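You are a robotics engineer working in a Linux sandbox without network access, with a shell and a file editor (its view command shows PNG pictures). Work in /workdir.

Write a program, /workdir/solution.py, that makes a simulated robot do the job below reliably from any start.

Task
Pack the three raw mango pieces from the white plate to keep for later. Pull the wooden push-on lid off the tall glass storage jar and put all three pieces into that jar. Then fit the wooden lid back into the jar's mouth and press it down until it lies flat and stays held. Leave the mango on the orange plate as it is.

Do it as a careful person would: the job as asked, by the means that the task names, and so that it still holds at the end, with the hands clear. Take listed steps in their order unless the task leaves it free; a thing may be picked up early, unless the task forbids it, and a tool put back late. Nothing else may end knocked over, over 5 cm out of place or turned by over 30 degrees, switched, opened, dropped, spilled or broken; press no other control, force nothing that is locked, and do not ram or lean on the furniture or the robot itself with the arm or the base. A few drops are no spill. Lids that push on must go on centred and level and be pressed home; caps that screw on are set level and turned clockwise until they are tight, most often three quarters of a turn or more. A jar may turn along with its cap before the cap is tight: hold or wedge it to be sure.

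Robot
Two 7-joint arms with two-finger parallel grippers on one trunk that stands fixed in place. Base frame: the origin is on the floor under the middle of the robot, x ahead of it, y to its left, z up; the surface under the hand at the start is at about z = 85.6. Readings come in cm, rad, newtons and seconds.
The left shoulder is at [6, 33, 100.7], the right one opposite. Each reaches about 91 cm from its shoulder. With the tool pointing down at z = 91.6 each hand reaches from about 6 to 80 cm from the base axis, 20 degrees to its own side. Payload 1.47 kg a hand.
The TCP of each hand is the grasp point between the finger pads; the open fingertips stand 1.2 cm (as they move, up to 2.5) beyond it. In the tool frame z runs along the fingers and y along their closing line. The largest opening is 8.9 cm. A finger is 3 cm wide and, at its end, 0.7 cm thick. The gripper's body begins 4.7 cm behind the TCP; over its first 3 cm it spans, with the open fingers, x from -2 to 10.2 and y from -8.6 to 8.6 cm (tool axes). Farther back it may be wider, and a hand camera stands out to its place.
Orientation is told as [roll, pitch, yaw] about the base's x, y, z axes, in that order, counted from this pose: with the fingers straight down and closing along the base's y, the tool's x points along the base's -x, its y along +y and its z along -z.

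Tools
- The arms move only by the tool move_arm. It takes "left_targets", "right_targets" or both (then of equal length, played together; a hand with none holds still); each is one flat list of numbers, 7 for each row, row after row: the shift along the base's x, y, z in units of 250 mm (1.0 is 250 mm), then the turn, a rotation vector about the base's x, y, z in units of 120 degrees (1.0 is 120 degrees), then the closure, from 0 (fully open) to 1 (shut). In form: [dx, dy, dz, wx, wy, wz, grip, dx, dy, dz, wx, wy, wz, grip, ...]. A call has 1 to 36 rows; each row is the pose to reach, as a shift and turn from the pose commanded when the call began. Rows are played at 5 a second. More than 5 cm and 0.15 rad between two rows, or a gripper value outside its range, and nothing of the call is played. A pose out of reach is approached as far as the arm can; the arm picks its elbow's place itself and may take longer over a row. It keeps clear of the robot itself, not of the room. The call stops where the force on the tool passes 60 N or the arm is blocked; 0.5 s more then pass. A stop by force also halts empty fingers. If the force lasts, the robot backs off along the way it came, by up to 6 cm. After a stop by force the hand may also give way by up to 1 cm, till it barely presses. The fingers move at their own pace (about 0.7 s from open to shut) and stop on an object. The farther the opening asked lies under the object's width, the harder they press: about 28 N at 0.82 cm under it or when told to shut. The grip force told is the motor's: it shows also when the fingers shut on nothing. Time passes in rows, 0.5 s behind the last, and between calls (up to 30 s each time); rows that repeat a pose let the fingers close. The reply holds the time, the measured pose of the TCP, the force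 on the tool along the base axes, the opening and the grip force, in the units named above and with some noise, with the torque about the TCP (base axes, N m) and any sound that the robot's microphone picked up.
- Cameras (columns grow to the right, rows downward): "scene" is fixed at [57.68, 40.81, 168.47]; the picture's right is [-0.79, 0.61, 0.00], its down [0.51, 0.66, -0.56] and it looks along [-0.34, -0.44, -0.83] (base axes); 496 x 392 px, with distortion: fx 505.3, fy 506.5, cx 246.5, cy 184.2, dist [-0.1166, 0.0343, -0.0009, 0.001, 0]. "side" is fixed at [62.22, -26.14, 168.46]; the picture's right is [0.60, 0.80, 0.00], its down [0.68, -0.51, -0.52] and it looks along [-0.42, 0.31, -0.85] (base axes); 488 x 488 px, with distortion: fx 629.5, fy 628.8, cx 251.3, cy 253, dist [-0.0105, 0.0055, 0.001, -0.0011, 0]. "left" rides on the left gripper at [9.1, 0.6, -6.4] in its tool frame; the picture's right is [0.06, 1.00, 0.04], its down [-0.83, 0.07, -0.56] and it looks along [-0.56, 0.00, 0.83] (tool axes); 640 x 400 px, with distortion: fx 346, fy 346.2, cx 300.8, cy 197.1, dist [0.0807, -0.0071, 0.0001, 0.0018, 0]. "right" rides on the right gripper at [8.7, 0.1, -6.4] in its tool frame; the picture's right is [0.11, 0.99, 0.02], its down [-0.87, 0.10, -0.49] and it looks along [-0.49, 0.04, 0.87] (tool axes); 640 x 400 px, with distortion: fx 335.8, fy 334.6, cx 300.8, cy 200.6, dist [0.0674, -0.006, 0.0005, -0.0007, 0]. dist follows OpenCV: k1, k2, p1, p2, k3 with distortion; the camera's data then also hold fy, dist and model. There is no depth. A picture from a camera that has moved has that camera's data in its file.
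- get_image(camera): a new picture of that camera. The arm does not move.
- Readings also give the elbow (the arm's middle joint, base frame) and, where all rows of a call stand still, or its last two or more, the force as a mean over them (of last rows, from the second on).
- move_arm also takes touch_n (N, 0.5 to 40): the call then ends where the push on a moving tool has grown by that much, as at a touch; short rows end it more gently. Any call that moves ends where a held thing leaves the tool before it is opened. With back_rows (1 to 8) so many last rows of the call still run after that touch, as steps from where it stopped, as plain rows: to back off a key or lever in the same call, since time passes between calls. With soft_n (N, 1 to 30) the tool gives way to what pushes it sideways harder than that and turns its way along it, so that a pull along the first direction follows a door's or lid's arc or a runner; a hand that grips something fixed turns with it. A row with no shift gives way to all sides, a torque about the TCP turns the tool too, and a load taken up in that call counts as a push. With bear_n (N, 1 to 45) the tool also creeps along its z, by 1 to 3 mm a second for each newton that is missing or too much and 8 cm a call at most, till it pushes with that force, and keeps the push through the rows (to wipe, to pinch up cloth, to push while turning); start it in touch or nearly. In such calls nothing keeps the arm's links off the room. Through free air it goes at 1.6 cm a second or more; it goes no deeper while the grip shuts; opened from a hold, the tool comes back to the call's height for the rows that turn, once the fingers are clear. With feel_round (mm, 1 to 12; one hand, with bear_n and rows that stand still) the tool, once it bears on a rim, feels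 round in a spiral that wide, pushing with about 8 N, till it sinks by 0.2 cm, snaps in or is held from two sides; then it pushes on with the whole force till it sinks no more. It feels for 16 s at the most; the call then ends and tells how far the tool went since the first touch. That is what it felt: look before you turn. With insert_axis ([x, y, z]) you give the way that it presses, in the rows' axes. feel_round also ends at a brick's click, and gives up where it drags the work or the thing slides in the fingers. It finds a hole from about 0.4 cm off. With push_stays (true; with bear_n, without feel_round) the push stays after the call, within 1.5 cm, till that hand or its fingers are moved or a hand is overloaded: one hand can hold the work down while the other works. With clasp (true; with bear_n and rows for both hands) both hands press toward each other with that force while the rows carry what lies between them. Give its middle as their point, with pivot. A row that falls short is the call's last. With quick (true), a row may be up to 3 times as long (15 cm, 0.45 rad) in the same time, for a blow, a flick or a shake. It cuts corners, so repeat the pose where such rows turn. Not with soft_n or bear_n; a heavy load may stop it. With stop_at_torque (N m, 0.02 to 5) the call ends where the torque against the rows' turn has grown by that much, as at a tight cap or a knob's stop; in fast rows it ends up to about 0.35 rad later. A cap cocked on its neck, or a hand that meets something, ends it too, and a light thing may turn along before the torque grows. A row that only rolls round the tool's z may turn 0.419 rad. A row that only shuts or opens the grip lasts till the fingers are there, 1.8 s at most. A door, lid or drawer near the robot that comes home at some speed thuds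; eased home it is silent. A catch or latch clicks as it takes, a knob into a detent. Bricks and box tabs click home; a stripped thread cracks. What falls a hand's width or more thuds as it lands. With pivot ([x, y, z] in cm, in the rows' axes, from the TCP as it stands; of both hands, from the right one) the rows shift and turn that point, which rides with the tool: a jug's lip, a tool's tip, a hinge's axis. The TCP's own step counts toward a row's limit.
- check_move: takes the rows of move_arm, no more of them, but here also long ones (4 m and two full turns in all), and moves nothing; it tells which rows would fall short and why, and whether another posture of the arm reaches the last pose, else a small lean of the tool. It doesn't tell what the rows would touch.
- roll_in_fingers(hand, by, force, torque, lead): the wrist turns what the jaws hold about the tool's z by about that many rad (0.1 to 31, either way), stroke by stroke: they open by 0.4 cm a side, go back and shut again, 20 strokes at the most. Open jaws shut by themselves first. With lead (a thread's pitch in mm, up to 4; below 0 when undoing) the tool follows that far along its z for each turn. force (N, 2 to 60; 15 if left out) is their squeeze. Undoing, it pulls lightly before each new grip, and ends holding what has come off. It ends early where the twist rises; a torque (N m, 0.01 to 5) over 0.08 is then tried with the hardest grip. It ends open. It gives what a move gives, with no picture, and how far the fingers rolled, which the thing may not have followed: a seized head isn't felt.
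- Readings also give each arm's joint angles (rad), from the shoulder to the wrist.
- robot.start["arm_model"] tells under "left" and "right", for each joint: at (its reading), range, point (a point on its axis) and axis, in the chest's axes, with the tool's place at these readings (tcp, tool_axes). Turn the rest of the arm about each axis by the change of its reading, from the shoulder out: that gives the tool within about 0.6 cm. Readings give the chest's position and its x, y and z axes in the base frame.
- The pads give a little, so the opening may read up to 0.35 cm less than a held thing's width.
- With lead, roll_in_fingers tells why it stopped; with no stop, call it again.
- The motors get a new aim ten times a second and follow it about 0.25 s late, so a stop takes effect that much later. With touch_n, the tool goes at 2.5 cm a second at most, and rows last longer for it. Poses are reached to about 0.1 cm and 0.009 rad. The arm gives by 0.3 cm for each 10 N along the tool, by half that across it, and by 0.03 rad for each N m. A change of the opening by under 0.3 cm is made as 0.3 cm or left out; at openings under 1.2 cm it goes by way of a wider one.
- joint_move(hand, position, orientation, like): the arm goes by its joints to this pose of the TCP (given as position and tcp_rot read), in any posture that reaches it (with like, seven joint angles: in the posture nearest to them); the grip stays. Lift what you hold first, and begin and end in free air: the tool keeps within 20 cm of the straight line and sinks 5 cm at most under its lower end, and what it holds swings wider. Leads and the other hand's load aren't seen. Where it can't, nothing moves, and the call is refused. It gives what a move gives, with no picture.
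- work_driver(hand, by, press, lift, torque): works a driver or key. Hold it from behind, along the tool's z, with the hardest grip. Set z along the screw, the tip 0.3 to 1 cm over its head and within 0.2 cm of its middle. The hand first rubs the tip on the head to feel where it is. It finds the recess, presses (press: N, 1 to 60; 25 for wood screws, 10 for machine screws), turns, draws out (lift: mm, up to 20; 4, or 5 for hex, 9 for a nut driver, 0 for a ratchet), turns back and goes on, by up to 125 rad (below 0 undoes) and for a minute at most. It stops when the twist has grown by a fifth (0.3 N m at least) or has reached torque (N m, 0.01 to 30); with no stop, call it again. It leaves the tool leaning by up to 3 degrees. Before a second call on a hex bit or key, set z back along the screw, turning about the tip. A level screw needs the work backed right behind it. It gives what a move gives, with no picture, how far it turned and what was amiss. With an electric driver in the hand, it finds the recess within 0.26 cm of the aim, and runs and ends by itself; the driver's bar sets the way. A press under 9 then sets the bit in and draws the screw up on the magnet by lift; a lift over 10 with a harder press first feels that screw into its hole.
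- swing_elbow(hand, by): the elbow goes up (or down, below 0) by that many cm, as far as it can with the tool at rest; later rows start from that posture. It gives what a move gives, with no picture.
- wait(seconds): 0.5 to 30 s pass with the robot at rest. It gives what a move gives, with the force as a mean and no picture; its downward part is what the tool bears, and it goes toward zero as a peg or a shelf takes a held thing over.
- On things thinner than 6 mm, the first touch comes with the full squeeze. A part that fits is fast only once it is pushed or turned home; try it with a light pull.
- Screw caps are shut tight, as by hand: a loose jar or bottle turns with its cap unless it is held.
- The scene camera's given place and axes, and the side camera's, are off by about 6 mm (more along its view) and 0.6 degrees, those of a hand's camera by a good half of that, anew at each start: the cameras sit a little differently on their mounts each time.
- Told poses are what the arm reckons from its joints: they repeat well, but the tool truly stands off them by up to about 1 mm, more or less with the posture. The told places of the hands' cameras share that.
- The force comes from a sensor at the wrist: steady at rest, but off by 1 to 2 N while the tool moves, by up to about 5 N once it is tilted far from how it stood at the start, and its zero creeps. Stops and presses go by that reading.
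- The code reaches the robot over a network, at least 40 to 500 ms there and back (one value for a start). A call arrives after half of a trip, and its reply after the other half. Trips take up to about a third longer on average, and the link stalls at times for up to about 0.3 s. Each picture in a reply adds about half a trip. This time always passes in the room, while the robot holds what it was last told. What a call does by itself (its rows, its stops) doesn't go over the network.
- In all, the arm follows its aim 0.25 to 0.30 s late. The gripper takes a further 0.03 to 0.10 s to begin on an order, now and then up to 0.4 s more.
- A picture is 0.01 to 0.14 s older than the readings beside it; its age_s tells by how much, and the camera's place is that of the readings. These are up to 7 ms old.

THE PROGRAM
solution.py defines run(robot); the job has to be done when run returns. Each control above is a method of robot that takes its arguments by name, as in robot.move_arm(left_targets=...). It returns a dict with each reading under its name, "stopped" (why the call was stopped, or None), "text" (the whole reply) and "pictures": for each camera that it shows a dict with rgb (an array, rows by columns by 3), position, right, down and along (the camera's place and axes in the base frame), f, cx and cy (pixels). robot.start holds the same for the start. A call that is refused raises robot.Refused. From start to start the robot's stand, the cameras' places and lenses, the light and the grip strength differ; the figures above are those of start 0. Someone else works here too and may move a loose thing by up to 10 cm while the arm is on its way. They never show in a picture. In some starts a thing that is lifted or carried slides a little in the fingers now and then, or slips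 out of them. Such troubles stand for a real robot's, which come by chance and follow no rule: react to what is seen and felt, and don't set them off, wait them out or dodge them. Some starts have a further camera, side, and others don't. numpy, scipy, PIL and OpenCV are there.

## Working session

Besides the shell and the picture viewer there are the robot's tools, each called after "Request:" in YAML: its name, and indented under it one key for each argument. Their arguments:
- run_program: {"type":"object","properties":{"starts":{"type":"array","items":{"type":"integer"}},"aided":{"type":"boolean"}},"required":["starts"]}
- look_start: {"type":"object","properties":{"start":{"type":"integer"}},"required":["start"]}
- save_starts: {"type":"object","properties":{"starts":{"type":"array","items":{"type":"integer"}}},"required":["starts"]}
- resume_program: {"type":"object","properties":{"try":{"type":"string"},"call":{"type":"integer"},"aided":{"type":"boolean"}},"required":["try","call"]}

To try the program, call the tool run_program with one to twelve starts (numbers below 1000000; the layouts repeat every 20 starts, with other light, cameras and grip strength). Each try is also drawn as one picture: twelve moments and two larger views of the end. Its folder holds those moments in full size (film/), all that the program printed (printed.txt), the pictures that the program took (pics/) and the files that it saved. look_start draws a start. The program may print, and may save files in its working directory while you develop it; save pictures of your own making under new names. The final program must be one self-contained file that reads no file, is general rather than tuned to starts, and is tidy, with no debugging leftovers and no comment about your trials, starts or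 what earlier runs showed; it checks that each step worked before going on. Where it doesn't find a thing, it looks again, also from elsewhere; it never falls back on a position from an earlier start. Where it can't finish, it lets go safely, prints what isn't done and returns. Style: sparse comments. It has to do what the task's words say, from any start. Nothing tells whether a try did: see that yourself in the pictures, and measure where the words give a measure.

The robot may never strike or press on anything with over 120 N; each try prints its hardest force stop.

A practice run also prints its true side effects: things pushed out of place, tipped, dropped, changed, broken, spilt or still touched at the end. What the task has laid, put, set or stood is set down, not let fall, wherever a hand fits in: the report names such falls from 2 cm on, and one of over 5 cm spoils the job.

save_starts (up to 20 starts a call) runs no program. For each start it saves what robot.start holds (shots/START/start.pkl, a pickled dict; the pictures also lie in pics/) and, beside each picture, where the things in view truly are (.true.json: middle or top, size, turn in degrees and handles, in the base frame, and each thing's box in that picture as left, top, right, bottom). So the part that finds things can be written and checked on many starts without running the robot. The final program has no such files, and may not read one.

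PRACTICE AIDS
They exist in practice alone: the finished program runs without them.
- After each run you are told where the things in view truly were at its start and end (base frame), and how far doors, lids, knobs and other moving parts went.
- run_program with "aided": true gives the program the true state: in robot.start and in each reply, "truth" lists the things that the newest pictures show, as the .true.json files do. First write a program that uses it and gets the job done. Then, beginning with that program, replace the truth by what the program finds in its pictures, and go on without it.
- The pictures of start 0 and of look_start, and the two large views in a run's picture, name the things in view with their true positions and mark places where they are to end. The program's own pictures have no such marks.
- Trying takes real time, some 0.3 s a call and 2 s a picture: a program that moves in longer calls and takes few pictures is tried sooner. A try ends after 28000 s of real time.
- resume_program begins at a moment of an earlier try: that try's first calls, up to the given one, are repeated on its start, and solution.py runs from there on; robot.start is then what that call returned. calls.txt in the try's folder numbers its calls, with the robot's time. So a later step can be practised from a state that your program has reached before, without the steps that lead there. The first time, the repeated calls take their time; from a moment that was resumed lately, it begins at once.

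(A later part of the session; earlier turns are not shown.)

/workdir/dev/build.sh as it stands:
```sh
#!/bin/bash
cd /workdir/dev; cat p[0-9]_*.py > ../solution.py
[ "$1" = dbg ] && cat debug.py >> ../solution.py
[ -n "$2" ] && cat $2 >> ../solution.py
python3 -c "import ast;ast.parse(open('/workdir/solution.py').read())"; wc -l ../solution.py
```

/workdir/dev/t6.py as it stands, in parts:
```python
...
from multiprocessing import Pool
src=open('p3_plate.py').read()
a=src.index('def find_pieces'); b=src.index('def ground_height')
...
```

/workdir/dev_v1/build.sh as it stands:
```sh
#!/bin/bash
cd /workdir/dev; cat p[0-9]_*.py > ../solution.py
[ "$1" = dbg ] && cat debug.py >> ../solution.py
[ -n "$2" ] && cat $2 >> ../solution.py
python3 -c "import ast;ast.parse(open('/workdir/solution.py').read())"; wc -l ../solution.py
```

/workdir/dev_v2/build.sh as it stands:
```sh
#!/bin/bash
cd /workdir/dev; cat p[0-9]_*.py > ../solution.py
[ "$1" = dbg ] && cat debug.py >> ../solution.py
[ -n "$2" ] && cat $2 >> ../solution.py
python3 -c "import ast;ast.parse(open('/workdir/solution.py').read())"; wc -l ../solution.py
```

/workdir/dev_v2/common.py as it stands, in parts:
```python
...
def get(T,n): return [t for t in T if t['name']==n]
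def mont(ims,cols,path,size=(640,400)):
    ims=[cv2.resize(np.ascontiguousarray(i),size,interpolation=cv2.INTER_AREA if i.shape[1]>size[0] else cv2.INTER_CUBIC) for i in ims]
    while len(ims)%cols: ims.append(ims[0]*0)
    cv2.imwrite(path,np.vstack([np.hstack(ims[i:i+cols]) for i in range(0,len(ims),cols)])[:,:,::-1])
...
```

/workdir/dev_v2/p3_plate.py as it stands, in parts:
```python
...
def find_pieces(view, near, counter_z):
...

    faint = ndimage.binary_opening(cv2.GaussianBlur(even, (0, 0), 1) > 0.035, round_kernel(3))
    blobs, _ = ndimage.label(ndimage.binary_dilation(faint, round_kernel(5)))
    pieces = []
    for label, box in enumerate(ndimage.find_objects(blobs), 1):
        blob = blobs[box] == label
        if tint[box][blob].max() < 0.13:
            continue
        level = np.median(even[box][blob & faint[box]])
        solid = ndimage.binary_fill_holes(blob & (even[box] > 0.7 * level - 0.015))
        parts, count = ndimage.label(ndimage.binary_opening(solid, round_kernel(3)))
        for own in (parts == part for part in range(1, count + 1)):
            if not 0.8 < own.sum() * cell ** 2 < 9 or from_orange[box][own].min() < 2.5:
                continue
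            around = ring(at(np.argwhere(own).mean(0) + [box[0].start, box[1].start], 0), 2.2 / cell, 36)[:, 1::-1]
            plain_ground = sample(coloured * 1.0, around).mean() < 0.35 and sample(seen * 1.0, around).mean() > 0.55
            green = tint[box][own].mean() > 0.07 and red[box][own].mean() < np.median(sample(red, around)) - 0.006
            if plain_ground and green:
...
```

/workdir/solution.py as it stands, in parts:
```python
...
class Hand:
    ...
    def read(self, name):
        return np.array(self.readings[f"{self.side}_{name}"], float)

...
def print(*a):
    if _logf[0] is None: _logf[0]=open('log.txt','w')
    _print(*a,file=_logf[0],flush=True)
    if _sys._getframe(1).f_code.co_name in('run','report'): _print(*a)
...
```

```bash
cd /workdir/dev; python3 - <<'EOF'
s=open('p3_plate.py').read()
old="        level = np.median(even[box][blob & faint[box]])\n"
new="""        # Only about one piece's area counts, as faint glare may adjoin it.
        level = np.median(np.sort(even[box][blob & faint[box]])[-250:])
"""
assert old in s
open('p3_plate.py','w').write(s.replace(old,new))
import glob
for i,f in enumerate(sorted(glob.glob('p[0-9]_*.py'))):
    t=open(f).read().strip('\n')+'\n'
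    open(f,'w').write(('\n\n' if i else '')+t)
EOF
./build.sh; cd ..; python3 -m pyflakes solution.py 2>&1 | head; python3 - <<'EOF'
import ast,re,collections
src=open('/workdir/solution.py').read(); t=ast.parse(src)
words=collections.Counter(re.findall(r'[A-Za-z_]\w*',src))
names=set()
for n in ast.walk(t):
    if isinstance(n,(ast.FunctionDef,ast.ClassDef)): names.add(n.name)
    if isinstance(n,ast.Name) and isinstance(n.ctx,ast.Store): names.add(n.id)
    if isinstance(n,ast.Attribute) and isinstance(n.ctx,ast.Store): names.add(n.attr)
    if isinstance(n,ast.arg): names.add(n.arg)
    if isinstance(n,ast.alias): names.add(n.asname or n.name)
print('used once:',[n for n in names if words[n]<2])
print('long lines:',[i for i,l in enumerate(src.split('\n'),1) if len(l)>120])
print('3 blanks:', '\n\n\n\n' in src)
EOF
grep -n -i "truth\|open(\|pickle\|print\|debug\|trial\|sleep" solution.py; grep -n "#" solution.py | grep -v -- "-----"
```

```text
1151 ../solution.py
python3.13: No module named pyflakes
used once: ['run']
long lines: []
3 blanks: False
721:        """The storage jar's lid is paler and stands higher than the pickle jar's."""
1149:            print(f"Stopped: {reason}.")
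1151:    print(f"Not done: {'; '.join(missing)}." if missing else "The mango is packed and the lid is home.")
21:# Nominal sizes: first guesses, refined by sight and touch.
32:# Outline of an open finger as its own camera sees it: (x, y beyond the pad, z) in the tool frame.
153:        # The colour cast varies with brightness and fades where the picture is overexposed.
222:# Side of the wooden disc with its rounded edge: (depth under the top, radius less the full one).
258:        # Seen from low down, the plug shows under the disc.
393:    # Seen at a slant, a piece's height stretches its outline.
414:    # Weighted by brightness, lit flesh, shaded flesh and skin stand out about equally.
426:        # Only about one piece's area counts, as faint glare may adjoin it.
495:        self.gap = FULL_OPEN  # the opening asked for
531:            # A light pinch is close to the reading's noise, so it is read twice.
564:        # No single call turns by more than half a turn.
665:        self.jar = None  # middle of the lid's top with the jar shut
669:        self.approach = -70.0  # azimuth in which the left hand points at the jar
671:        self.lid = None  # as last seen; None while it has to be looked for
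916:                # On the jar, the fingertips must end above the glass.
924:                    # A fingertip has landed on the lid; the torque tells which.
1069:            # Near the jar, the hand's camera has to point away from it.
```

Request:
run_program:
  starts: [200,201,202,203,204,205,206,207,208,209]

```text
start 200: the program ran to its end; ended at 234 s after 142 calls; force stops 0; side effects: none; picture: runs/038_start200/film.png
truly, at the start (base frame, cm): glass storage jar middle [39.0, 11.0, 91.3], turned -77.0 degrees; raw mango piece middle [37.0, -5.6, 87.0], turned -69.0 degrees; raw mango piece middle [42.3, -11.1, 86.8], turned -69.0 degrees; raw mango piece middle [35.4, -12.7, 86.8], turned -69.0 degrees; lid middle [39.0, 11.0, 97.3], turned -77.0 degrees; raw mango piece middle [52.3, 24.3, 87.5], turned 97.0 degrees; side plate middle [38.5, -9.4, 86.6], turned -69.0 degrees; raw mango piece middle [53.7, 22.3, 87.4], turned 113.0 degrees; raw mango piece middle [51.6, 23.2, 86.7], turned -68.0 degrees; raw mango piece middle [51.3, 25.2, 86.7], turned 117.0 degrees; raw mango piece middle [53.3, 20.8, 86.7], turned -118.0 degrees; raw mango piece middle [54.6, 20.5, 87.3], turned -149.0 degrees; raw mango piece middle [52.6, 23.7, 86.5], turned -64.0 degrees; raw mango piece middle [53.4, 26.0, 87.3], turned -13.0 degrees; raw mango piece middle [51.4, 27.2, 86.6], turned 67.0 degrees; raw mango piece middle [52.6, 25.1, 86.6], turned -178.0 degrees
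truly, at the end (base frame, cm): glass storage jar middle [39.0, 11.0, 91.3], turned -76.0 degrees; raw mango piece middle [39.3, 10.5, 86.8], turned -99.0 degrees; raw mango piece middle [36.4, 12.9, 86.6], turned -129.0 degrees; raw mango piece middle [39.2, 14.2, 86.7], turned -168.0 degrees; lid middle [39.0, 11.0, 97.3], turned -76.0 degrees; side plate middle [38.5, -9.3, 86.6], turned -69.0 degrees; raw mango piece middle [52.3, 24.3, 87.5], turned 97.0 degrees; raw mango piece middle [51.6, 23.2, 86.7], turned -68.0 degrees; raw mango piece middle [51.3, 25.2, 86.7], turned 117.0 degrees; raw mango piece middle [53.7, 22.3, 87.4], turned 113.0 degrees; raw mango piece middle [51.4, 27.2, 86.6], turned 67.0 degrees; raw mango piece middle [52.6, 23.7, 86.5], turned -64.0 degrees; raw mango piece middle [53.3, 20.8, 86.7], turned -118.0 degrees; raw mango piece middle [52.6, 25.1, 86.6], turned -178.0 degrees; raw mango piece middle [53.4, 26.0, 87.3], turned -13.0 degrees; raw mango piece middle [54.6, 20.5, 87.3], turned -149.0 degrees
The mango is packed and the lid is home.

start 201: the program ran to its end; ended at 260 s after 157 calls; force stops 1, the hardest at 83 N; side effects: none; picture: runs/038_start201/film.png
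truly, at the start (base frame, cm): glass storage jar middle [58.2, 4.7, 91.1], turned -93.0 degrees; raw mango piece middle [55.2, -17.2, 86.7], turned -77.0 degrees; raw mango piece middle [59.7, -23.4, 86.6], turned -77.0 degrees; raw mango piece middle [52.6, -23.9, 86.6], turned -77.0 degrees; lid middle [58.2, 4.7, 97.1], turned -93.0 degrees; side plate middle [56.1, -21.1, 86.4], turned -77.0 degrees
truly, at the end (base frame, cm): glass storage jar middle [58.3, 4.8, 91.1], turned -91.0 degrees; raw mango piece middle [58.8, 4.4, 86.6], turned -75.0 degrees; raw mango piece middle [56.7, 4.3, 86.4], turned -62.0 degrees; raw mango piece middle [55.0, 5.2, 86.5], turned -70.0 degrees; lid middle [58.3, 4.8, 97.1], turned -94.0 degrees; side plate middle [56.1, -21.1, 86.4], turned -77.0 degrees; raw mango piece middle [73.2, 16.1, 87.2], turned 92.0 degrees; raw mango piece middle [72.3, 17.1, 86.5], turned 112.0 degrees; raw mango piece middle [72.4, 15.1, 86.5], turned -73.0 degrees; pickle jar lid middle [77.8, -22.8, 95.0], turned -141.0 degrees; raw mango piece middle [72.6, 19.1, 86.4], turned 62.0 degrees; raw mango piece middle [74.4, 14.1, 87.2], turned 108.0 degrees; raw mango piece middle [73.5, 15.5, 86.3], turned -69.0 degrees; raw mango piece middle [73.8, 12.5, 86.4], turned -123.0 degrees; raw mango piece middle [73.6, 16.9, 86.4], turned 177.0 degrees; raw mango piece middle [74.4, 17.7, 87.0], turned -18.0 degrees
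The mango is packed and the lid is home.

start 202: the program ran to its end; ended at 274 s after 144 calls; force stops 0; side effects: none; picture: runs/038_start202/film.png
truly, at the start (base frame, cm): glass storage jar middle [40.6, -0.9, 92.5], turned -88.0 degrees; raw mango piece middle [36.7, -18.7, 88.1], turned -95.0 degrees; raw mango piece middle [39.1, -26.0, 87.9], turned -95.0 degrees; raw mango piece middle [32.2, -24.3, 87.9], turned -95.0 degrees; lid middle [40.6, -0.9, 98.5], turned -88.0 degrees; pickle jar lid middle [55.6, -30.1, 96.3], turned -79.0 degrees; side plate middle [36.4, -22.7, 87.8], turned -95.0 degrees; pickle jar middle [55.6, -30.1, 91.7], turned -79.0 degrees
truly, at the end (base frame, cm): glass storage jar middle [40.7, -0.8, 92.5], turned -88.0 degrees; raw mango piece middle [43.8, -1.7, 88.0], turned -110.0 degrees; raw mango piece middle [38.7, 0.4, 87.6], turned -69.0 degrees; raw mango piece middle [37.5, -0.3, 87.6], turned -85.0 degrees; lid middle [40.7, -0.8, 98.5], turned -89.0 degrees; side plate middle [36.4, -22.7, 87.8], turned -95.0 degrees; raw mango piece middle [56.6, 8.7, 88.6], turned 85.0 degrees; raw mango piece middle [55.7, 9.7, 87.9], turned 104.0 degrees; raw mango piece middle [55.6, 7.7, 87.8], turned -81.0 degrees; raw mango piece middle [56.3, 11.7, 87.7], turned 55.0 degrees; raw mango piece middle [57.5, 6.5, 88.6], turned 101.0 degrees; raw mango piece middle [56.7, 8.0, 87.7], turned -77.0 degrees; raw mango piece middle [56.7, 5.0, 87.8], turned -131.0 degrees; raw mango piece middle [57.0, 9.4, 87.7], turned 170.0 degrees; raw mango piece middle [58.0, 10.1, 88.4], turned -25.0 degrees; raw mango piece middle [58.0, 4.4, 88.4], turned -161.0 degrees
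truly, parts that move: kitchen scale tare button slides from 0 (shut) to 2 (open) mm: -0 at the start, -0 to -0 on the way, -0 at the end
The mango is packed and the lid is home.

start 203: the program ran to its end; ended at 268 s after 146 calls; force stops 0; side effects: none; picture: runs/038_start203/film.png
truly, at the start (base frame, cm): glass storage jar middle [36.3, 7.1, 92.5], turned -112.0 degrees; raw mango piece middle [32.6, -12.0, 88.1], turned -89.0 degrees; raw mango piece middle [35.7, -19.1, 88.0], turned -89.0 degrees; raw mango piece middle [28.7, -18.1, 88.0], turned -89.0 degrees; lid middle [36.3, 7.1, 98.5], turned -112.0 degrees; pickle jar lid middle [53.4, -23.5, 96.4], turned -114.0 degrees; side plate middle [32.6, -16.1, 87.8], turned -89.0 degrees; pickle jar middle [53.4, -23.5, 91.7], turned -114.0 degrees; raw mango piece middle [52.5, 17.1, 88.6], turned 86.0 degrees; raw mango piece middle [53.5, 14.9, 88.6], turned 102.0 degrees; raw mango piece middle [51.6, 16.1, 87.8], turned -79.0 degrees; raw mango piece middle [54.0, 12.9, 88.5], turned -159.0 degrees; raw mango piece middle [51.6, 18.1, 87.9], turned 106.0 degrees; raw mango piece middle [52.8, 13.5, 87.8], turned -129.0 degrees; raw mango piece middle [52.7, 16.5, 87.7], turned -75.0 degrees; raw mango piece middle [53.8, 18.6, 88.4], turned -24.0 degrees
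truly, at the end (base frame, cm): glass storage jar middle [36.3, 7.0, 92.5], turned -110.0 degrees; raw mango piece middle [36.2, 6.6, 88.0], turned -119.0 degrees; raw mango piece middle [37.6, 9.2, 87.9], turned 176.0 degrees; raw mango piece middle [38.4, 7.3, 87.8], turned 37.0 degrees; lid middle [36.3, 7.0, 98.5], turned -116.0 degrees; side plate middle [32.7, -16.0, 87.8], turned -89.0 degrees; raw mango piece middle [52.5, 17.1, 88.6], turned 86.0 degrees; raw mango piece middle [51.6, 18.1, 87.9], turned 106.0 degrees; raw mango piece middle [51.6, 16.1, 87.8], turned -79.0 degrees; raw mango piece middle [52.2, 20.1, 87.8], turned 56.0 degrees; raw mango piece middle [53.5, 14.9, 88.6], turned 102.0 degrees; raw mango piece middle [52.7, 16.5, 87.7], turned -75.0 degrees; raw mango piece middle [52.9, 17.9, 87.8], turned 171.0 degrees; raw mango piece middle [52.8, 13.5, 87.8], turned -129.0 degrees; raw mango piece middle [53.8, 18.6, 88.4], turned -24.0 degrees; raw mango piece middle [54.0, 12.9, 88.5], turned -159.0 degrees
The mango is packed and the lid is home.

start 204: the program ran to its end; ended at 264 s after 145 calls; force stops 0; side effects: none; picture: runs/038_start204/film.png
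truly, at the start (base frame, cm): glass storage jar middle [40.4, 6.9, 90.9], turned -83.0 degrees; raw mango piece middle [38.1, -14.2, 86.5], turned -92.0 degrees; raw mango piece middle [40.8, -21.4, 86.4], turned -92.0 degrees; raw mango piece middle [33.8, -20.1, 86.4], turned -92.0 degrees; lid middle [40.4, 6.9, 96.9], turned -83.0 degrees; side plate middle [37.9, -18.2, 86.2], turned -92.0 degrees; pickle jar lid middle [58.8, -21.1, 94.7], turned -98.0 degrees; pickle jar middle [58.8, -21.1, 90.1], turned -98.0 degrees; teaspoon middle [53.5, -10.2, 85.9], turned -28.0 degrees; mixing spoon middle [55.8, -4.1, 86.1], turned -16.0 degrees; raw mango piece middle [54.4, 18.9, 87.0], turned 92.0 degrees; raw mango piece middle [55.6, 16.8, 87.0], turned 108.0 degrees; raw mango piece middle [53.6, 17.8, 86.2], turned -73.0 degrees; raw mango piece middle [53.5, 19.8, 86.3], turned 112.0 degrees; raw mango piece middle [56.4, 14.8, 86.8], turned -153.0 degrees; raw mango piece middle [55.1, 15.3, 86.2], turned -123.0 degrees
truly, at the end (base frame, cm): glass storage jar middle [40.3, 6.9, 90.9], turned -81.0 degrees; raw mango piece middle [40.8, 6.8, 86.4], turned -89.0 degrees; raw mango piece middle [37.8, 7.0, 86.2], turned -33.0 degrees; raw mango piece middle [38.7, 5.2, 86.3], turned -3.0 degrees; lid middle [40.3, 6.9, 96.9], turned -84.0 degrees; side plate middle [37.9, -18.2, 86.2], turned -92.0 degrees; raw mango piece middle [54.4, 18.9, 87.0], turned 92.0 degrees; raw mango piece middle [53.5, 19.8, 86.3], turned 112.0 degrees; raw mango piece middle [53.6, 17.8, 86.2], turned -73.0 degrees; raw mango piece middle [55.6, 16.8, 87.0], turned 108.0 degrees; raw mango piece middle [53.8, 21.8, 86.2], turned 62.0 degrees; raw mango piece middle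 [54.7, 18.2, 86.1], turned -69.0 degrees; raw mango piece middle [55.1, 15.3, 86.2], turned -123.0 degrees; raw mango piece middle [54.8, 19.7, 86.2], turned 177.0 degrees; raw mango piece middle [55.6, 20.4, 86.8], turned -18.0 degrees; raw mango piece middle [56.4, 14.8, 86.8], turned -153.0 degrees
The mango is packed and the lid is home.

start 205: the program ran to its end; ended at 265 s after 143 calls; force stops 0; side effects: none; picture: runs/038_start205/film.png
truly, at the start (base frame, cm): glass storage jar middle [40.3, 8.9, 91.0], turned -67.0 degrees; raw mango piece middle [41.4, -9.2, 86.6], turned -91.0 degrees; raw mango piece middle [44.3, -16.4, 86.4], turned -91.0 degrees; raw mango piece middle [37.3, -15.2, 86.5], turned -91.0 degrees; lid middle [40.3, 8.9, 97.0], turned -67.0 degrees; side plate middle [41.3, -13.3, 86.3], turned -91.0 degrees; pickle jar lid middle [62.2, -16.8, 94.8], turned -48.0 degrees; pickle jar middle [62.2, -16.8, 90.2], turned -48.0 degrees; raw mango piece middle [54.7, 23.2, 87.1], turned 97.0 degrees; raw mango piece middle [54.0, 22.1, 86.3], turned -69.0 degrees; raw mango piece middle [53.7, 24.0, 86.4], turned 116.0 degrees; raw mango piece middle [56.1, 21.2, 87.1], turned 113.0 degrees; raw mango piece middle [53.9, 26.1, 86.2], turned 66.0 degrees; raw mango piece middle [55.6, 19.7, 86.3], turned -119.0 degrees; raw mango piece middle [55.0, 22.6, 86.2], turned -65.0 degrees; raw mango piece middle [55.8, 24.9, 86.9], turned -14.0 degrees
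truly, at the end (base frame, cm): glass storage jar middle [40.3, 9.1, 91.0], turned -67.0 degrees; raw mango piece middle [40.9, 8.3, 86.5], turned -59.0 degrees; raw mango piece middle [37.3, 10.7, 86.8], turned -11.0 degrees; raw mango piece middle [37.6, 8.2, 86.3], turned -140.0 degrees; lid middle [40.3, 9.1, 97.0], turned -63.0 degrees; side plate middle [41.3, -13.2, 86.3], turned -91.0 degrees; raw mango piece middle [54.7, 23.2, 87.1], turned 97.0 degrees; raw mango piece middle [54.0, 22.1, 86.3], turned -69.0 degrees; raw mango piece middle [53.7, 24.0, 86.4], turned 116.0 degrees; raw mango piece middle [56.1, 21.2, 87.1], turned 113.0 degrees; raw mango piece middle [53.9, 26.1, 86.2], turned 66.0 degrees; raw mango piece middle [55.0, 22.6, 86.2], turned -65.0 degrees; raw mango piece middle [55.6, 19.7, 86.3], turned -119.0 degrees; raw mango piece middle [55.0, 24.0, 86.2], turned -179.0 degrees; raw mango piece middle [55.8, 24.9, 86.9], turned -14.0 degrees; raw mango piece middle [57.0, 19.3, 86.9], turned -149.0 degrees
The mango is packed and the lid is home.

start 206: the program ran to its end; ended at 240 s after 145 calls; force stops 0; side effects: none; picture: runs/038_start206/film.png
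truly, at the start (base frame, cm): glass storage jar middle [38.4, 4.5, 92.6], turned -93.0 degrees; raw mango piece middle [38.2, -15.4, 88.2], turned -88.0 degrees; raw mango piece middle [41.4, -22.3, 88.1], turned -88.0 degrees; raw mango piece middle [34.4, -21.5, 88.1], turned -88.0 degrees; lid middle [38.4, 4.5, 98.6], turned -93.0 degrees; pickle jar lid middle [59.9, -22.9, 96.4], turned -30.0 degrees; side plate middle [38.3, -19.4, 87.9], turned -88.0 degrees; raw mango piece middle [54.7, 18.0, 88.7], turned 93.0 degrees; raw mango piece middle [55.9, 15.9, 88.7], turned 109.0 degrees; raw mango piece middle [53.8, 16.9, 87.9], turned -72.0 degrees; raw mango piece middle [53.7, 18.9, 88.0], turned 112.0 degrees; raw mango piece middle [56.7, 14.0, 88.5], turned -153.0 degrees; raw mango piece middle [55.3, 14.4, 87.9], turned -122.0 degrees; raw mango piece middle [54.9, 17.4, 87.8], turned -68.0 degrees; raw mango piece middle [55.8, 19.6, 88.5], turned -17.0 degrees; raw mango piece middle [54.0, 21.0, 87.9], turned 63.0 degrees
truly, at the end (base frame, cm): glass storage jar middle [38.5, 4.5, 92.6], turned -92.0 degrees; raw mango piece middle [41.8, 4.4, 87.9], turned -112.0 degrees; raw mango piece middle [35.5, 5.5, 87.9], turned -115.0 degrees; raw mango piece middle [38.9, 4.0, 88.0], turned -120.0 degrees; lid middle [38.5, 4.5, 98.6], turned -92.0 degrees; side plate middle [38.3, -19.3, 87.9], turned -88.0 degrees; raw mango piece middle [54.7, 18.0, 88.7], turned 93.0 degrees; raw mango piece middle [53.8, 16.9, 87.9], turned -72.0 degrees; raw mango piece middle [53.7, 18.9, 88.0], turned 112.0 degrees; raw mango piece middle [55.9, 15.9, 88.7], turned 109.0 degrees; raw mango piece middle [54.0, 21.0, 87.9], turned 63.0 degrees; raw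 mango piece middle [55.3, 14.4, 87.9], turned -122.0 degrees; raw mango piece middle [54.9, 17.4, 87.8], turned -68.0 degrees; raw mango piece middle [55.8, 19.6, 88.5], turned -17.0 degrees; raw mango piece middle [56.7, 14.0, 88.5], turned -153.0 degrees; raw mango piece middle [56.1, 16.3, 87.8], turned -125.0 degrees
truly, parts that move: kitchen scale tare button slides from 0 (shut) to 2 (open) mm: -0 at the start, -0 to -0 on the way, -0 at the end
The mango is packed and the lid is home.

start 207: the program ran to its end; ended at 272 s after 142 calls; force stops 0; side effects: none; picture: runs/038_start207/film.png
truly, at the start (base frame, cm): glass storage jar middle [39.5, -0.9, 91.5], turned -103.0 degrees; raw mango piece middle [37.2, -19.1, 87.1], turned -79.0 degrees; raw mango piece middle [41.5, -25.5, 86.9], turned -79.0 degrees; raw mango piece middle [34.5, -25.8, 87.0], turned -79.0 degrees; lid middle [39.5, -0.9, 97.5], turned -103.0 degrees; raw mango piece middle [57.2, 8.2, 87.6], turned 84.0 degrees; raw mango piece middle [56.3, 7.3, 86.8], turned -81.0 degrees; raw mango piece middle [56.4, 9.3, 86.9], turned 104.0 degrees; raw mango piece middle [58.1, 6.0, 87.6], turned 100.0 degrees; raw mango piece middle [57.0, 11.3, 86.7], turned 54.0 degrees; raw mango piece middle [57.3, 4.6, 86.8], turned -131.0 degrees; raw mango piece middle [57.4, 7.6, 86.7], turned -77.0 degrees; raw mango piece middle [58.6, 9.7, 87.4], turned -26.0 degrees; raw mango piece middle [58.6, 4.0, 87.4], turned -161.0 degrees; raw mango piece middle [57.7, 9.0, 86.7], turned 169.0 degrees; raw mango piece middle [60.0, 9.9, 87.8], turned -118.0 degrees
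truly, at the end (base frame, cm): glass storage jar middle [39.2, -1.0, 91.5], turned -105.0 degrees; raw mango piece middle [40.1, -1.5, 87.0], turned -93.0 degrees; raw mango piece middle [37.9, 1.0, 86.7], turned 19.0 degrees; raw mango piece middle [36.3, -0.9, 86.6], turned -114.0 degrees; lid middle [39.2, -1.0, 97.5], turned -105.0 degrees; side plate middle [38.0, -23.1, 86.8], turned -79.0 degrees; raw mango piece middle [56.4, 9.3, 86.9], turned 104.0 degrees; raw mango piece middle [57.2, 8.2, 87.6], turned 84.0 degrees; raw mango piece middle [56.3, 7.3, 86.8], turned -81.0 degrees; raw mango piece middle [57.0, 11.3, 86.7], turned 54.0 degrees; raw mango piece middle [58.1, 6.0, 87.6], turned 100.0 degrees; raw mango piece middle [57.4, 7.6, 86.7], turned -77.0 degrees; raw mango piece middle [57.7, 9.0, 86.7], turned 169.0 degrees; raw mango piece middle [57.3, 4.6, 86.8], turned -131.0 degrees; raw mango piece middle [58.6, 9.7, 87.4], turned -26.0 degrees; raw mango piece middle [58.6, 4.0, 87.4], turned -161.0 degrees
truly, parts that move: kitchen scale tare button slides from 0 (shut) to 2 (open) mm: -0 at the start, -0 to -0 on the way, -0 at the end
The mango is packed and the lid is home.

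start 208: the program ran to its end; ended at 245 s after 141 calls; force stops 0; side effects: none; picture: runs/038_start208/film.png
truly, at the start (base frame, cm): glass storage jar middle [36.6, 2.6, 90.8], turned -85.0 degrees; raw mango piece middle [34.2, -17.6, 86.4], turned -103.0 degrees; raw mango piece middle [35.5, -25.1, 86.2], turned -103.0 degrees; raw mango piece middle [28.9, -22.5, 86.2], turned -103.0 degrees; lid middle [36.6, 2.6, 96.8], turned -85.0 degrees; side plate middle [33.3, -21.5, 86.1], turned -103.0 degrees; pickle jar lid middle [54.2, -26.4, 94.6], turned -88.0 degrees
truly, at the end (base frame, cm): glass storage jar middle [36.6, 2.6, 90.8], turned -85.0 degrees; raw mango piece middle [39.0, 1.1, 86.3], turned -151.0 degrees; raw mango piece middle [36.5, 2.7, 86.1], turned -84.0 degrees; raw mango piece middle [34.4, 4.6, 85.9], turned 131.0 degrees; lid middle [36.6, 2.6, 96.8], turned -85.0 degrees; side plate middle [33.3, -21.5, 86.1], turned -103.0 degrees; raw mango piece middle [51.4, 14.5, 86.9], turned 90.0 degrees; raw mango piece middle [50.5, 13.4, 86.1], turned -75.0 degrees; raw mango piece middle [50.4, 15.4, 86.2], turned 110.0 degrees; raw mango piece middle [52.5, 12.4, 86.9], turned 106.0 degrees; raw mango piece middle [50.8, 17.5, 86.0], turned 60.0 degrees; raw mango piece middle [51.6, 13.9, 86.0], turned -71.0 degrees; raw mango piece middle [51.9, 10.9, 86.1], turned -125.0 degrees; raw mango piece middle [51.7, 15.3, 86.0], turned 175.0 degrees; raw mango piece middle [52.6, 16.0, 86.7], turned -20.0 degrees; raw mango piece middle [53.2, 10.4, 86.7], turned -155.0 degrees
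The mango is packed and the lid is home.

start 209: the program ran to its end; ended at 250 s after 139 calls; force stops 0; side effects: none; picture: runs/038_start209/film.png
truly, at the start (base frame, cm): glass storage jar middle [38.0, 8.2, 91.2], turned -92.0 degrees; raw mango piece middle [37.4, -10.8, 86.8], turned -103.0 degrees; raw mango piece middle [38.8, -18.4, 86.7], turned -103.0 degrees; raw mango piece middle [32.2, -15.8, 86.7], turned -103.0 degrees; lid middle [38.0, 8.2, 97.2], turned -92.0 degrees; pickle jar lid middle [59.2, -20.5, 95.0], turned -34.0 degrees; side plate middle [36.5, -14.8, 86.5], turned -103.0 degrees; raw mango piece middle [52.3, 20.0, 87.3], turned 95.0 degrees; raw mango piece middle [51.3, 20.8, 86.6], turned 115.0 degrees; raw mango piece middle [51.5, 18.9, 86.5], turned -70.0 degrees; raw mango piece middle [53.6, 18.0, 87.3], turned 111.0 degrees; raw mango piece middle [51.5, 22.9, 86.4], turned 65.0 degrees; raw mango piece middle [53.4, 21.6, 87.1], turned -15.0 degrees; raw mango piece middle [52.6, 19.4, 86.4], turned -66.0 degrees; raw mango piece middle [53.1, 16.4, 86.5], turned -120.0 degrees; raw mango piece middle [52.6, 20.8, 86.4], turned 180.0 degrees
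truly, at the end (base frame, cm): glass storage jar middle [38.0, 8.2, 91.2], turned -93.0 degrees; raw mango piece middle [36.6, 7.8, 86.5], turned -76.0 degrees; raw mango piece middle [39.4, 8.0, 86.5], turned -67.0 degrees; raw mango piece middle [38.0, 8.2, 86.6], turned -82.0 degrees; lid middle [38.0, 8.2, 97.2], turned -92.0 degrees; side plate middle [36.6, -14.7, 86.5], turned -103.0 degrees; raw mango piece middle [52.3, 20.0, 87.3], turned 95.0 degrees; raw mango piece middle [51.3, 20.8, 86.6], turned 115.0 degrees; raw mango piece middle [51.5, 18.9, 86.5], turned -70.0 degrees; raw mango piece middle [51.5, 22.9, 86.4], turned 65.0 degrees; raw mango piece middle [53.6, 18.0, 87.3], turned 111.0 degrees; raw mango piece middle [52.6, 19.4, 86.4], turned -66.0 degrees; raw mango piece middle [53.4, 21.6, 87.1], turned -15.0 degrees; raw mango piece middle [53.1, 16.4, 86.5], turned -120.0 degrees; raw mango piece middle [52.9, 22.7, 86.4], turned 127.0 degrees; raw mango piece middle [54.5, 16.0, 87.1], turned -151.0 degrees
The mango is packed and the lid is home.
```

```bash
cd /workdir/runs/038_start201; ls . film; wc calls.txt; cut -c1-260 calls.txt | head -170
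```

```text
.:
calls.txt
film
film.png
pics
printed.txt
solution.py

film:
00_0s.png
01_22s.png
02_39s.png
03_59s.png
04_76s.png
05_93s.png
06_116s.png
07_138s.png
08_165s.png
09_194s.png
10_230s.png
11_260s.png
 157  628 3162 calls.txt
1 4.9 s move_arm
2 7.9 s move_arm
3 13.0 s move_arm
4 15.6 s move_arm
5 17.2 s move_arm
6 17.3 s get_image
7 21.6 s move_arm
8 22.8 s swing_elbow
9 26.0 s move_arm
10 26.1 s get_image
11 26.2 s get_image
12 27.8 s swing_elbow
13 30.2 s move_arm
14 30.3 s get_image
15 33.5 s move_arm
16 35.2 s move_arm
17 37.5 s move_arm
18 37.5 s get_image
19 39.3 s move_arm
20 39.4 s get_image
21 42.4 s move_arm
22 43.4 s move_arm
23 43.5 s get_image
24 45.4 s move_arm
25 47.6 s move_arm
26 49.0 s move_arm
27 49.0 s get_image
28 51.4 s move_arm
29 54.0 s move_arm
30 55.1 s move_arm
31 59.2 s move_arm
32 60.5 s move_arm
33 61.9 s move_arm
34 63.3 s move_arm
35 63.4 s get_image
36 65.2 s move_arm
37 65.3 s get_image
38 66.4 s move_arm
39 70.5 s move_arm
40 70.5 s get_image
41 72.5 s move_arm
42 76.0 s move_arm
43 76.8 s move_arm
44 78.0 s move_arm
45 79.2 s move_arm
46 80.4 s move_arm
47 81.6 s move_arm
48 82.9 s move_arm
49 84.3 s move_arm
50 85.9 s move_arm
51 87.5 s move_arm
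52 89.2 s move_arm
53 90.6 s move_arm
54 92.0 s move_arm
55 93.2 s move_arm
56 94.5 s move_arm
57 95.7 s move_arm
58 96.9 s move_arm
59 101.5 s move_arm
60 102.8 s move_arm
61 104.0 s move_arm
62 105.2 s move_arm
63 106.8 s move_arm
64 109.6 s move_arm
65 109.7 s get_image
66 111.0 s move_arm
67 111.0 s get_image
68 112.2 s move_arm
69 116.2 s move_arm
70 116.3 s get_image
71 118.3 s move_arm
72 122.1 s move_arm
73 122.9 s move_arm
74 124.2 s move_arm
75 125.4 s move_arm
76 126.6 s move_arm
77 127.8 s move_arm
78 129.1 s move_arm
79 130.5 s move_arm
80 132.3 s move_arm
81 133.9 s move_arm
82 135.5 s move_arm
83 137.1 s move_arm
84 138.3 s move_arm
85 139.6 s move_arm
86 141.2 s move_arm
87 142.4 s move_arm
88 147.0 s move_arm
89 148.3 s move_arm
90 149.6 s move_arm
91 150.9 s move_arm
92 152.5 s move_arm
93 154.5 s move_arm
94 154.6 s get_image
95 156.8 s move_arm
96 156.9 s get_image
97 159.1 s move_arm
98 163.1 s move_arm
99 163.2 s get_image
100 165.3 s move_arm
101 168.9 s move_arm
102 169.7 s move_arm
103 170.9 s move_arm
104 172.4 s move_arm
105 174.0 s move_arm
106 175.6 s move_arm
107 177.2 s move_arm
108 178.8 s move_arm
109 180.0 s move_arm
110 181.3 s move_arm
111 183.8 s move_arm
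112 185.1 s move_arm
113 190.5 s move_arm
114 191.5 s move_arm
115 192.8 s move_arm
116 194.0 s move_arm
117 195.6 s move_arm
118 197.6 s move_arm
119 197.7 s get_image
120 200.1 s move_arm
121 205.3 s move_arm
122 205.4 s get_image
123 207.3 s move_arm
124 209.7 s move_arm
125 210.9 s move_arm
126 213.9 s move_arm
127 215.3 s move_arm
128 217.9 s move_arm
129 218.1 s get_image
130 220.0 s move_arm
131 222.8 s move_arm
132 224.0 s move_arm
133 226.7 s move_arm
134 226.7 s get_image
135 229.6 s move_arm
136 229.7 s get_image
137 231.6 s move_arm
138 231.7 s get_image
139 234.1 s move_arm
140 234.2 s get_image
141 237.4 s move_arm
142 237.4 s get_image
143 239.8 s move_arm
144 240.8 s move_arm
145 240.9 s get_image
146 242.4 s move_arm
147 243.6 s move_arm
148 245.9 s move_arm
149 247.8 s move_arm
150 250.4 s move_arm
151 252.0 s move_arm
152 252.8 s move_arm
153 252.9 s get_image
154 255.3 s move_arm
155 256.5 s move_arm
156 258.5 s move_arm
157 259.9 s move_arm
```

View /workdir/runs/038_start201/film.png

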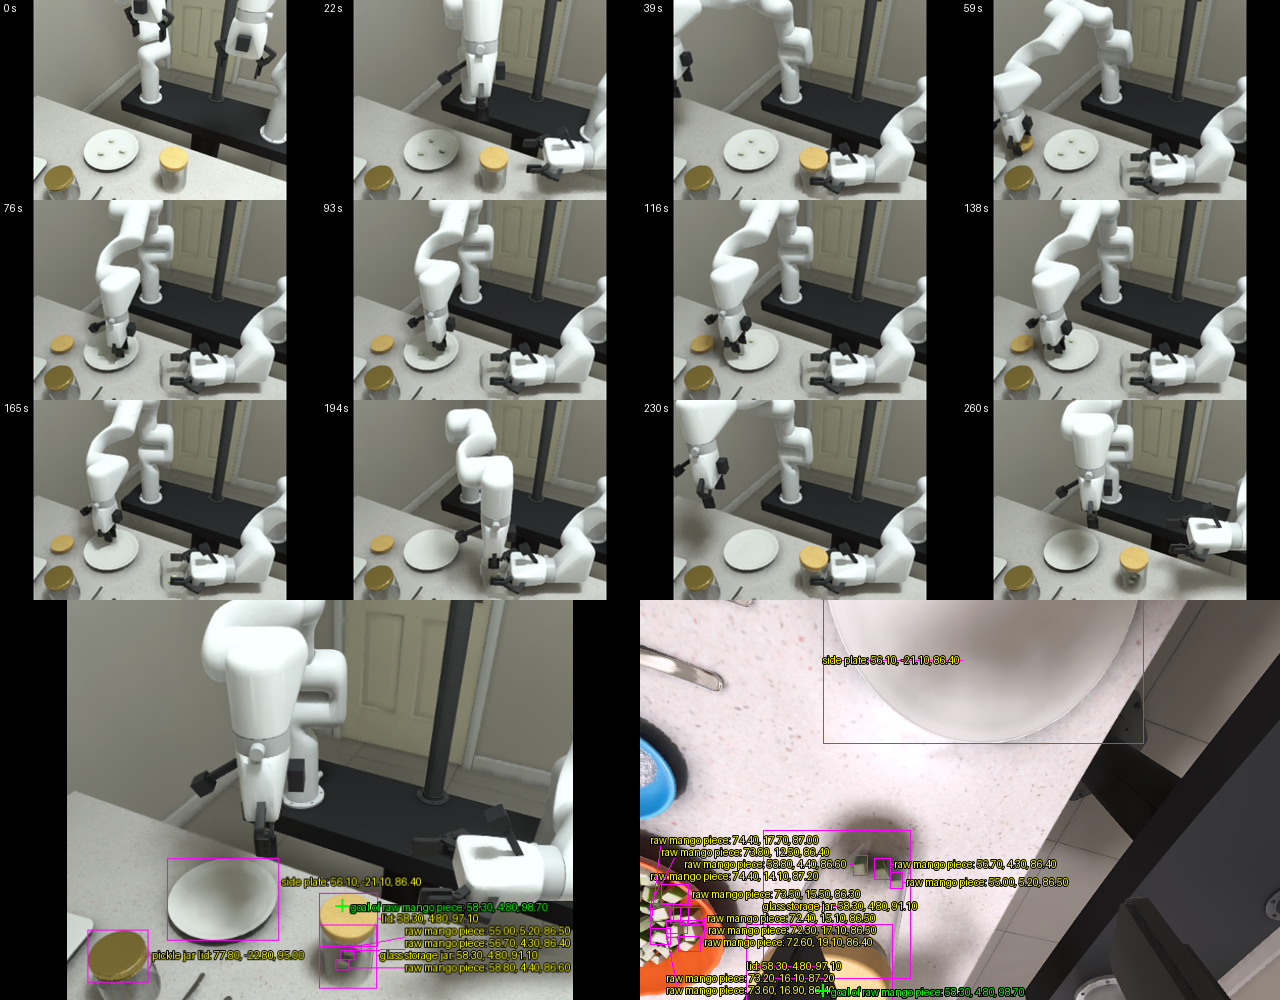

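```bash
cd /workdir; cp solution.py solution_clean_038.txt; cd dev; ./build.sh dbg
```

```text
1210 ../solution.py
```

Request:
run_program:
  starts: [201]
  aided: true

```text
start 201: the program ran to its end; ended at 253 s after 145 calls; force stops 0; side effects: none; picture: runs/039_start201/film.png
truly, at the start (base frame, cm): glass storage jar middle [58.2, 4.7, 91.1], turned -93.0 degrees; raw mango piece middle [55.2, -17.2, 86.7], turned -77.0 degrees; raw mango piece middle [59.7, -23.4, 86.6], turned -77.0 degrees; raw mango piece middle [52.6, -23.9, 86.6], turned -77.0 degrees; lid middle [58.2, 4.7, 97.1], turned -93.0 degrees; side plate middle [56.1, -21.1, 86.4], turned -77.0 degrees
truly, at the end (base frame, cm): glass storage jar middle [58.3, 4.8, 91.1], turned -91.0 degrees; raw mango piece middle [59.3, 3.3, 86.6], turned -43.0 degrees; raw mango piece middle [57.4, 7.2, 86.4], turned 71.0 degrees; raw mango piece middle [57.1, 2.1, 86.3], turned 173.0 degrees; lid middle [58.3, 4.8, 97.1], turned -92.0 degrees; side plate middle [56.1, -21.1, 86.4], turned -77.0 degrees; raw mango piece middle [73.2, 16.1, 87.2], turned 92.0 degrees; raw mango piece middle [72.3, 17.1, 86.5], turned 112.0 degrees; raw mango piece middle [72.4, 15.1, 86.5], turned -73.0 degrees; pickle jar lid middle [77.8, -22.8, 95.0], turned -141.0 degrees; raw mango piece middle [72.6, 19.1, 86.4], turned 62.0 degrees; raw mango piece middle [74.4, 14.1, 87.2], turned 108.0 degrees; raw mango piece middle [73.5, 15.5, 86.3], turned -69.0 degrees; raw mango piece middle [73.8, 12.5, 86.4], turned -123.0 degrees; raw mango piece middle [73.6, 16.9, 86.4], turned 177.0 degrees; raw mango piece middle [74.4, 17.7, 87.0], turned -18.0 degrees
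The mango is packed and the lid is home.
```

```bash
cd /workdir; cat > solution.py <<'EOF'
def run(robot):
    print(robot.start.get("text"))
    raise SystemExit
EOF
sed -i 's/raise SystemExit/raise RuntimeError("probe only")/' solution.py
cd dev; python3 - <<'EOF'
from common import *
fs=sorted(glob.glob('../runs/038_start201/pics/*_right.png'))[-9:]; print(fs)
mont([cv2.imread(f)[:,:,::-1] for f in fs],3,'/tmp/a.png',(560,350))
EOF
```

```text
['../runs/038_start201/pics/150_right.png', '../runs/038_start201/pics/158_right.png', '../runs/038_start201/pics/163_right.png', '../runs/038_start201/pics/166_right.png', '../runs/038_start201/pics/168_right.png', '../runs/038_start201/pics/170_right.png', '../runs/038_start201/pics/172_right.png', '../runs/038_start201/pics/175_right.png', '../runs/038_start201/pics/184_right.png']
```

Request:
resume_program:
  try: "038_start201"
  call: 149
  aided: true

```text
start 201: the program crashed; ended at 248 s after 0 calls; force stops 1, the hardest at 83 N; side effects: store jar is still touched; store jar/cap is still touched; picture: runs/040_start201/film.png
truly, at the start (base frame, cm): glass storage jar middle [58.2, 4.7, 91.1], turned -93.0 degrees; raw mango piece middle [55.2, -17.2, 86.7], turned -77.0 degrees; raw mango piece middle [59.7, -23.4, 86.6], turned -77.0 degrees; raw mango piece middle [52.6, -23.9, 86.6], turned -77.0 degrees; lid middle [58.2, 4.7, 97.1], turned -93.0 degrees; side plate middle [56.1, -21.1, 86.4], turned -77.0 degrees
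truly, at the end (base frame, cm): glass storage jar middle [58.3, 4.8, 91.1], turned -91.0 degrees; raw mango piece middle [58.8, 4.4, 86.6], turned -75.0 degrees; raw mango piece middle [56.7, 4.3, 86.4], turned -62.0 degrees; raw mango piece middle [54.9, 5.2, 86.5], turned -70.0 degrees; lid middle [58.3, 4.8, 97.1], turned -94.0 degrees; raw mango piece middle [73.8, 12.5, 86.4], turned -123.0 degrees; raw mango piece middle [72.4, 15.1, 86.5], turned -73.0 degrees; raw mango piece middle [75.2, 12.1, 87.1], turned -154.0 degrees; raw mango piece middle [74.4, 14.1, 87.2], turned 108.0 degrees; raw mango piece middle [72.3, 17.1, 86.5], turned 112.0 degrees; raw mango piece middle [73.2, 16.1, 87.2], turned 92.0 degrees; raw mango piece middle [73.5, 15.5, 86.3], turned -69.0 degrees; raw mango piece middle [75.8, 11.2, 86.3], turned 6.0 degrees; raw mango piece middle [76.4, 9.9, 86.6], turned -10.0 degrees; raw mango piece middle [74.6, 14.4, 86.3], turned -126.0 degrees; raw mango piece middle [75.5, 13.1, 86.4], turned 82.0 degrees
truly, parts that move: kitchen scale tare button slides from 0 (shut) to 2 (open) mm: -0 at the start, -0 to -0 on the way, -0 at the end
t: 247.8
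left_position: [58.07, 5.19, 92.99]
left_tcp_rot: [-2.698, 1.571, -0.693]
left_contact_force: [-1.9, 1.1, 0.0]
left_mean force: [-0.08, 1.83, -0.61]
left_moment: [0.04, -0.02, 0.14]
left_width: 8.29
left_gripper_force: 27.9
left_joint angles: [2.634, -0.508, -2.412, 2.218, 1.984, 1.033, -2.829]
left_elbow: [23.09, 38.49, 124.4]
right_position: [58.31, 4.67, 100.93]
right_tcp_rot: [-0.003, 0.009, 2.001]
right_contact_force: [0.1, -0.1, 1.6]
right_mean force: [-2.19, -1.92, 15.8]
right_moment: [-0.01, 0.21, 0.03]
right_width: 2.96
right_gripper_force: 0.5
right_joint angles: [0.618, 0.658, 0.016, 0.997, -0.017, 1.487, 1.772]
right_elbow: [23.91, -20.13, 120.72]
right joints allow a turn about the tool's z of: [1.396, -5.061]
chest position: [0.01, -0.0, 100.7]
chest axes: [[1.0, 0.0, 0.0001], [0.0, 1.0, 0.0], [-0.0001, 0.0, 1.0]]
heard: snap
stops so far: 1, the hardest at 83 N
stopped in row 7 (right hand): the force on the tool passed its limit at 83 N (the readings are from after the stop); the commanded pose is now the measured one
Traceback (most recent call last):
  File "solution.py", line 3, in run
    raise RuntimeError("probe only")
RuntimeError: probe only
```

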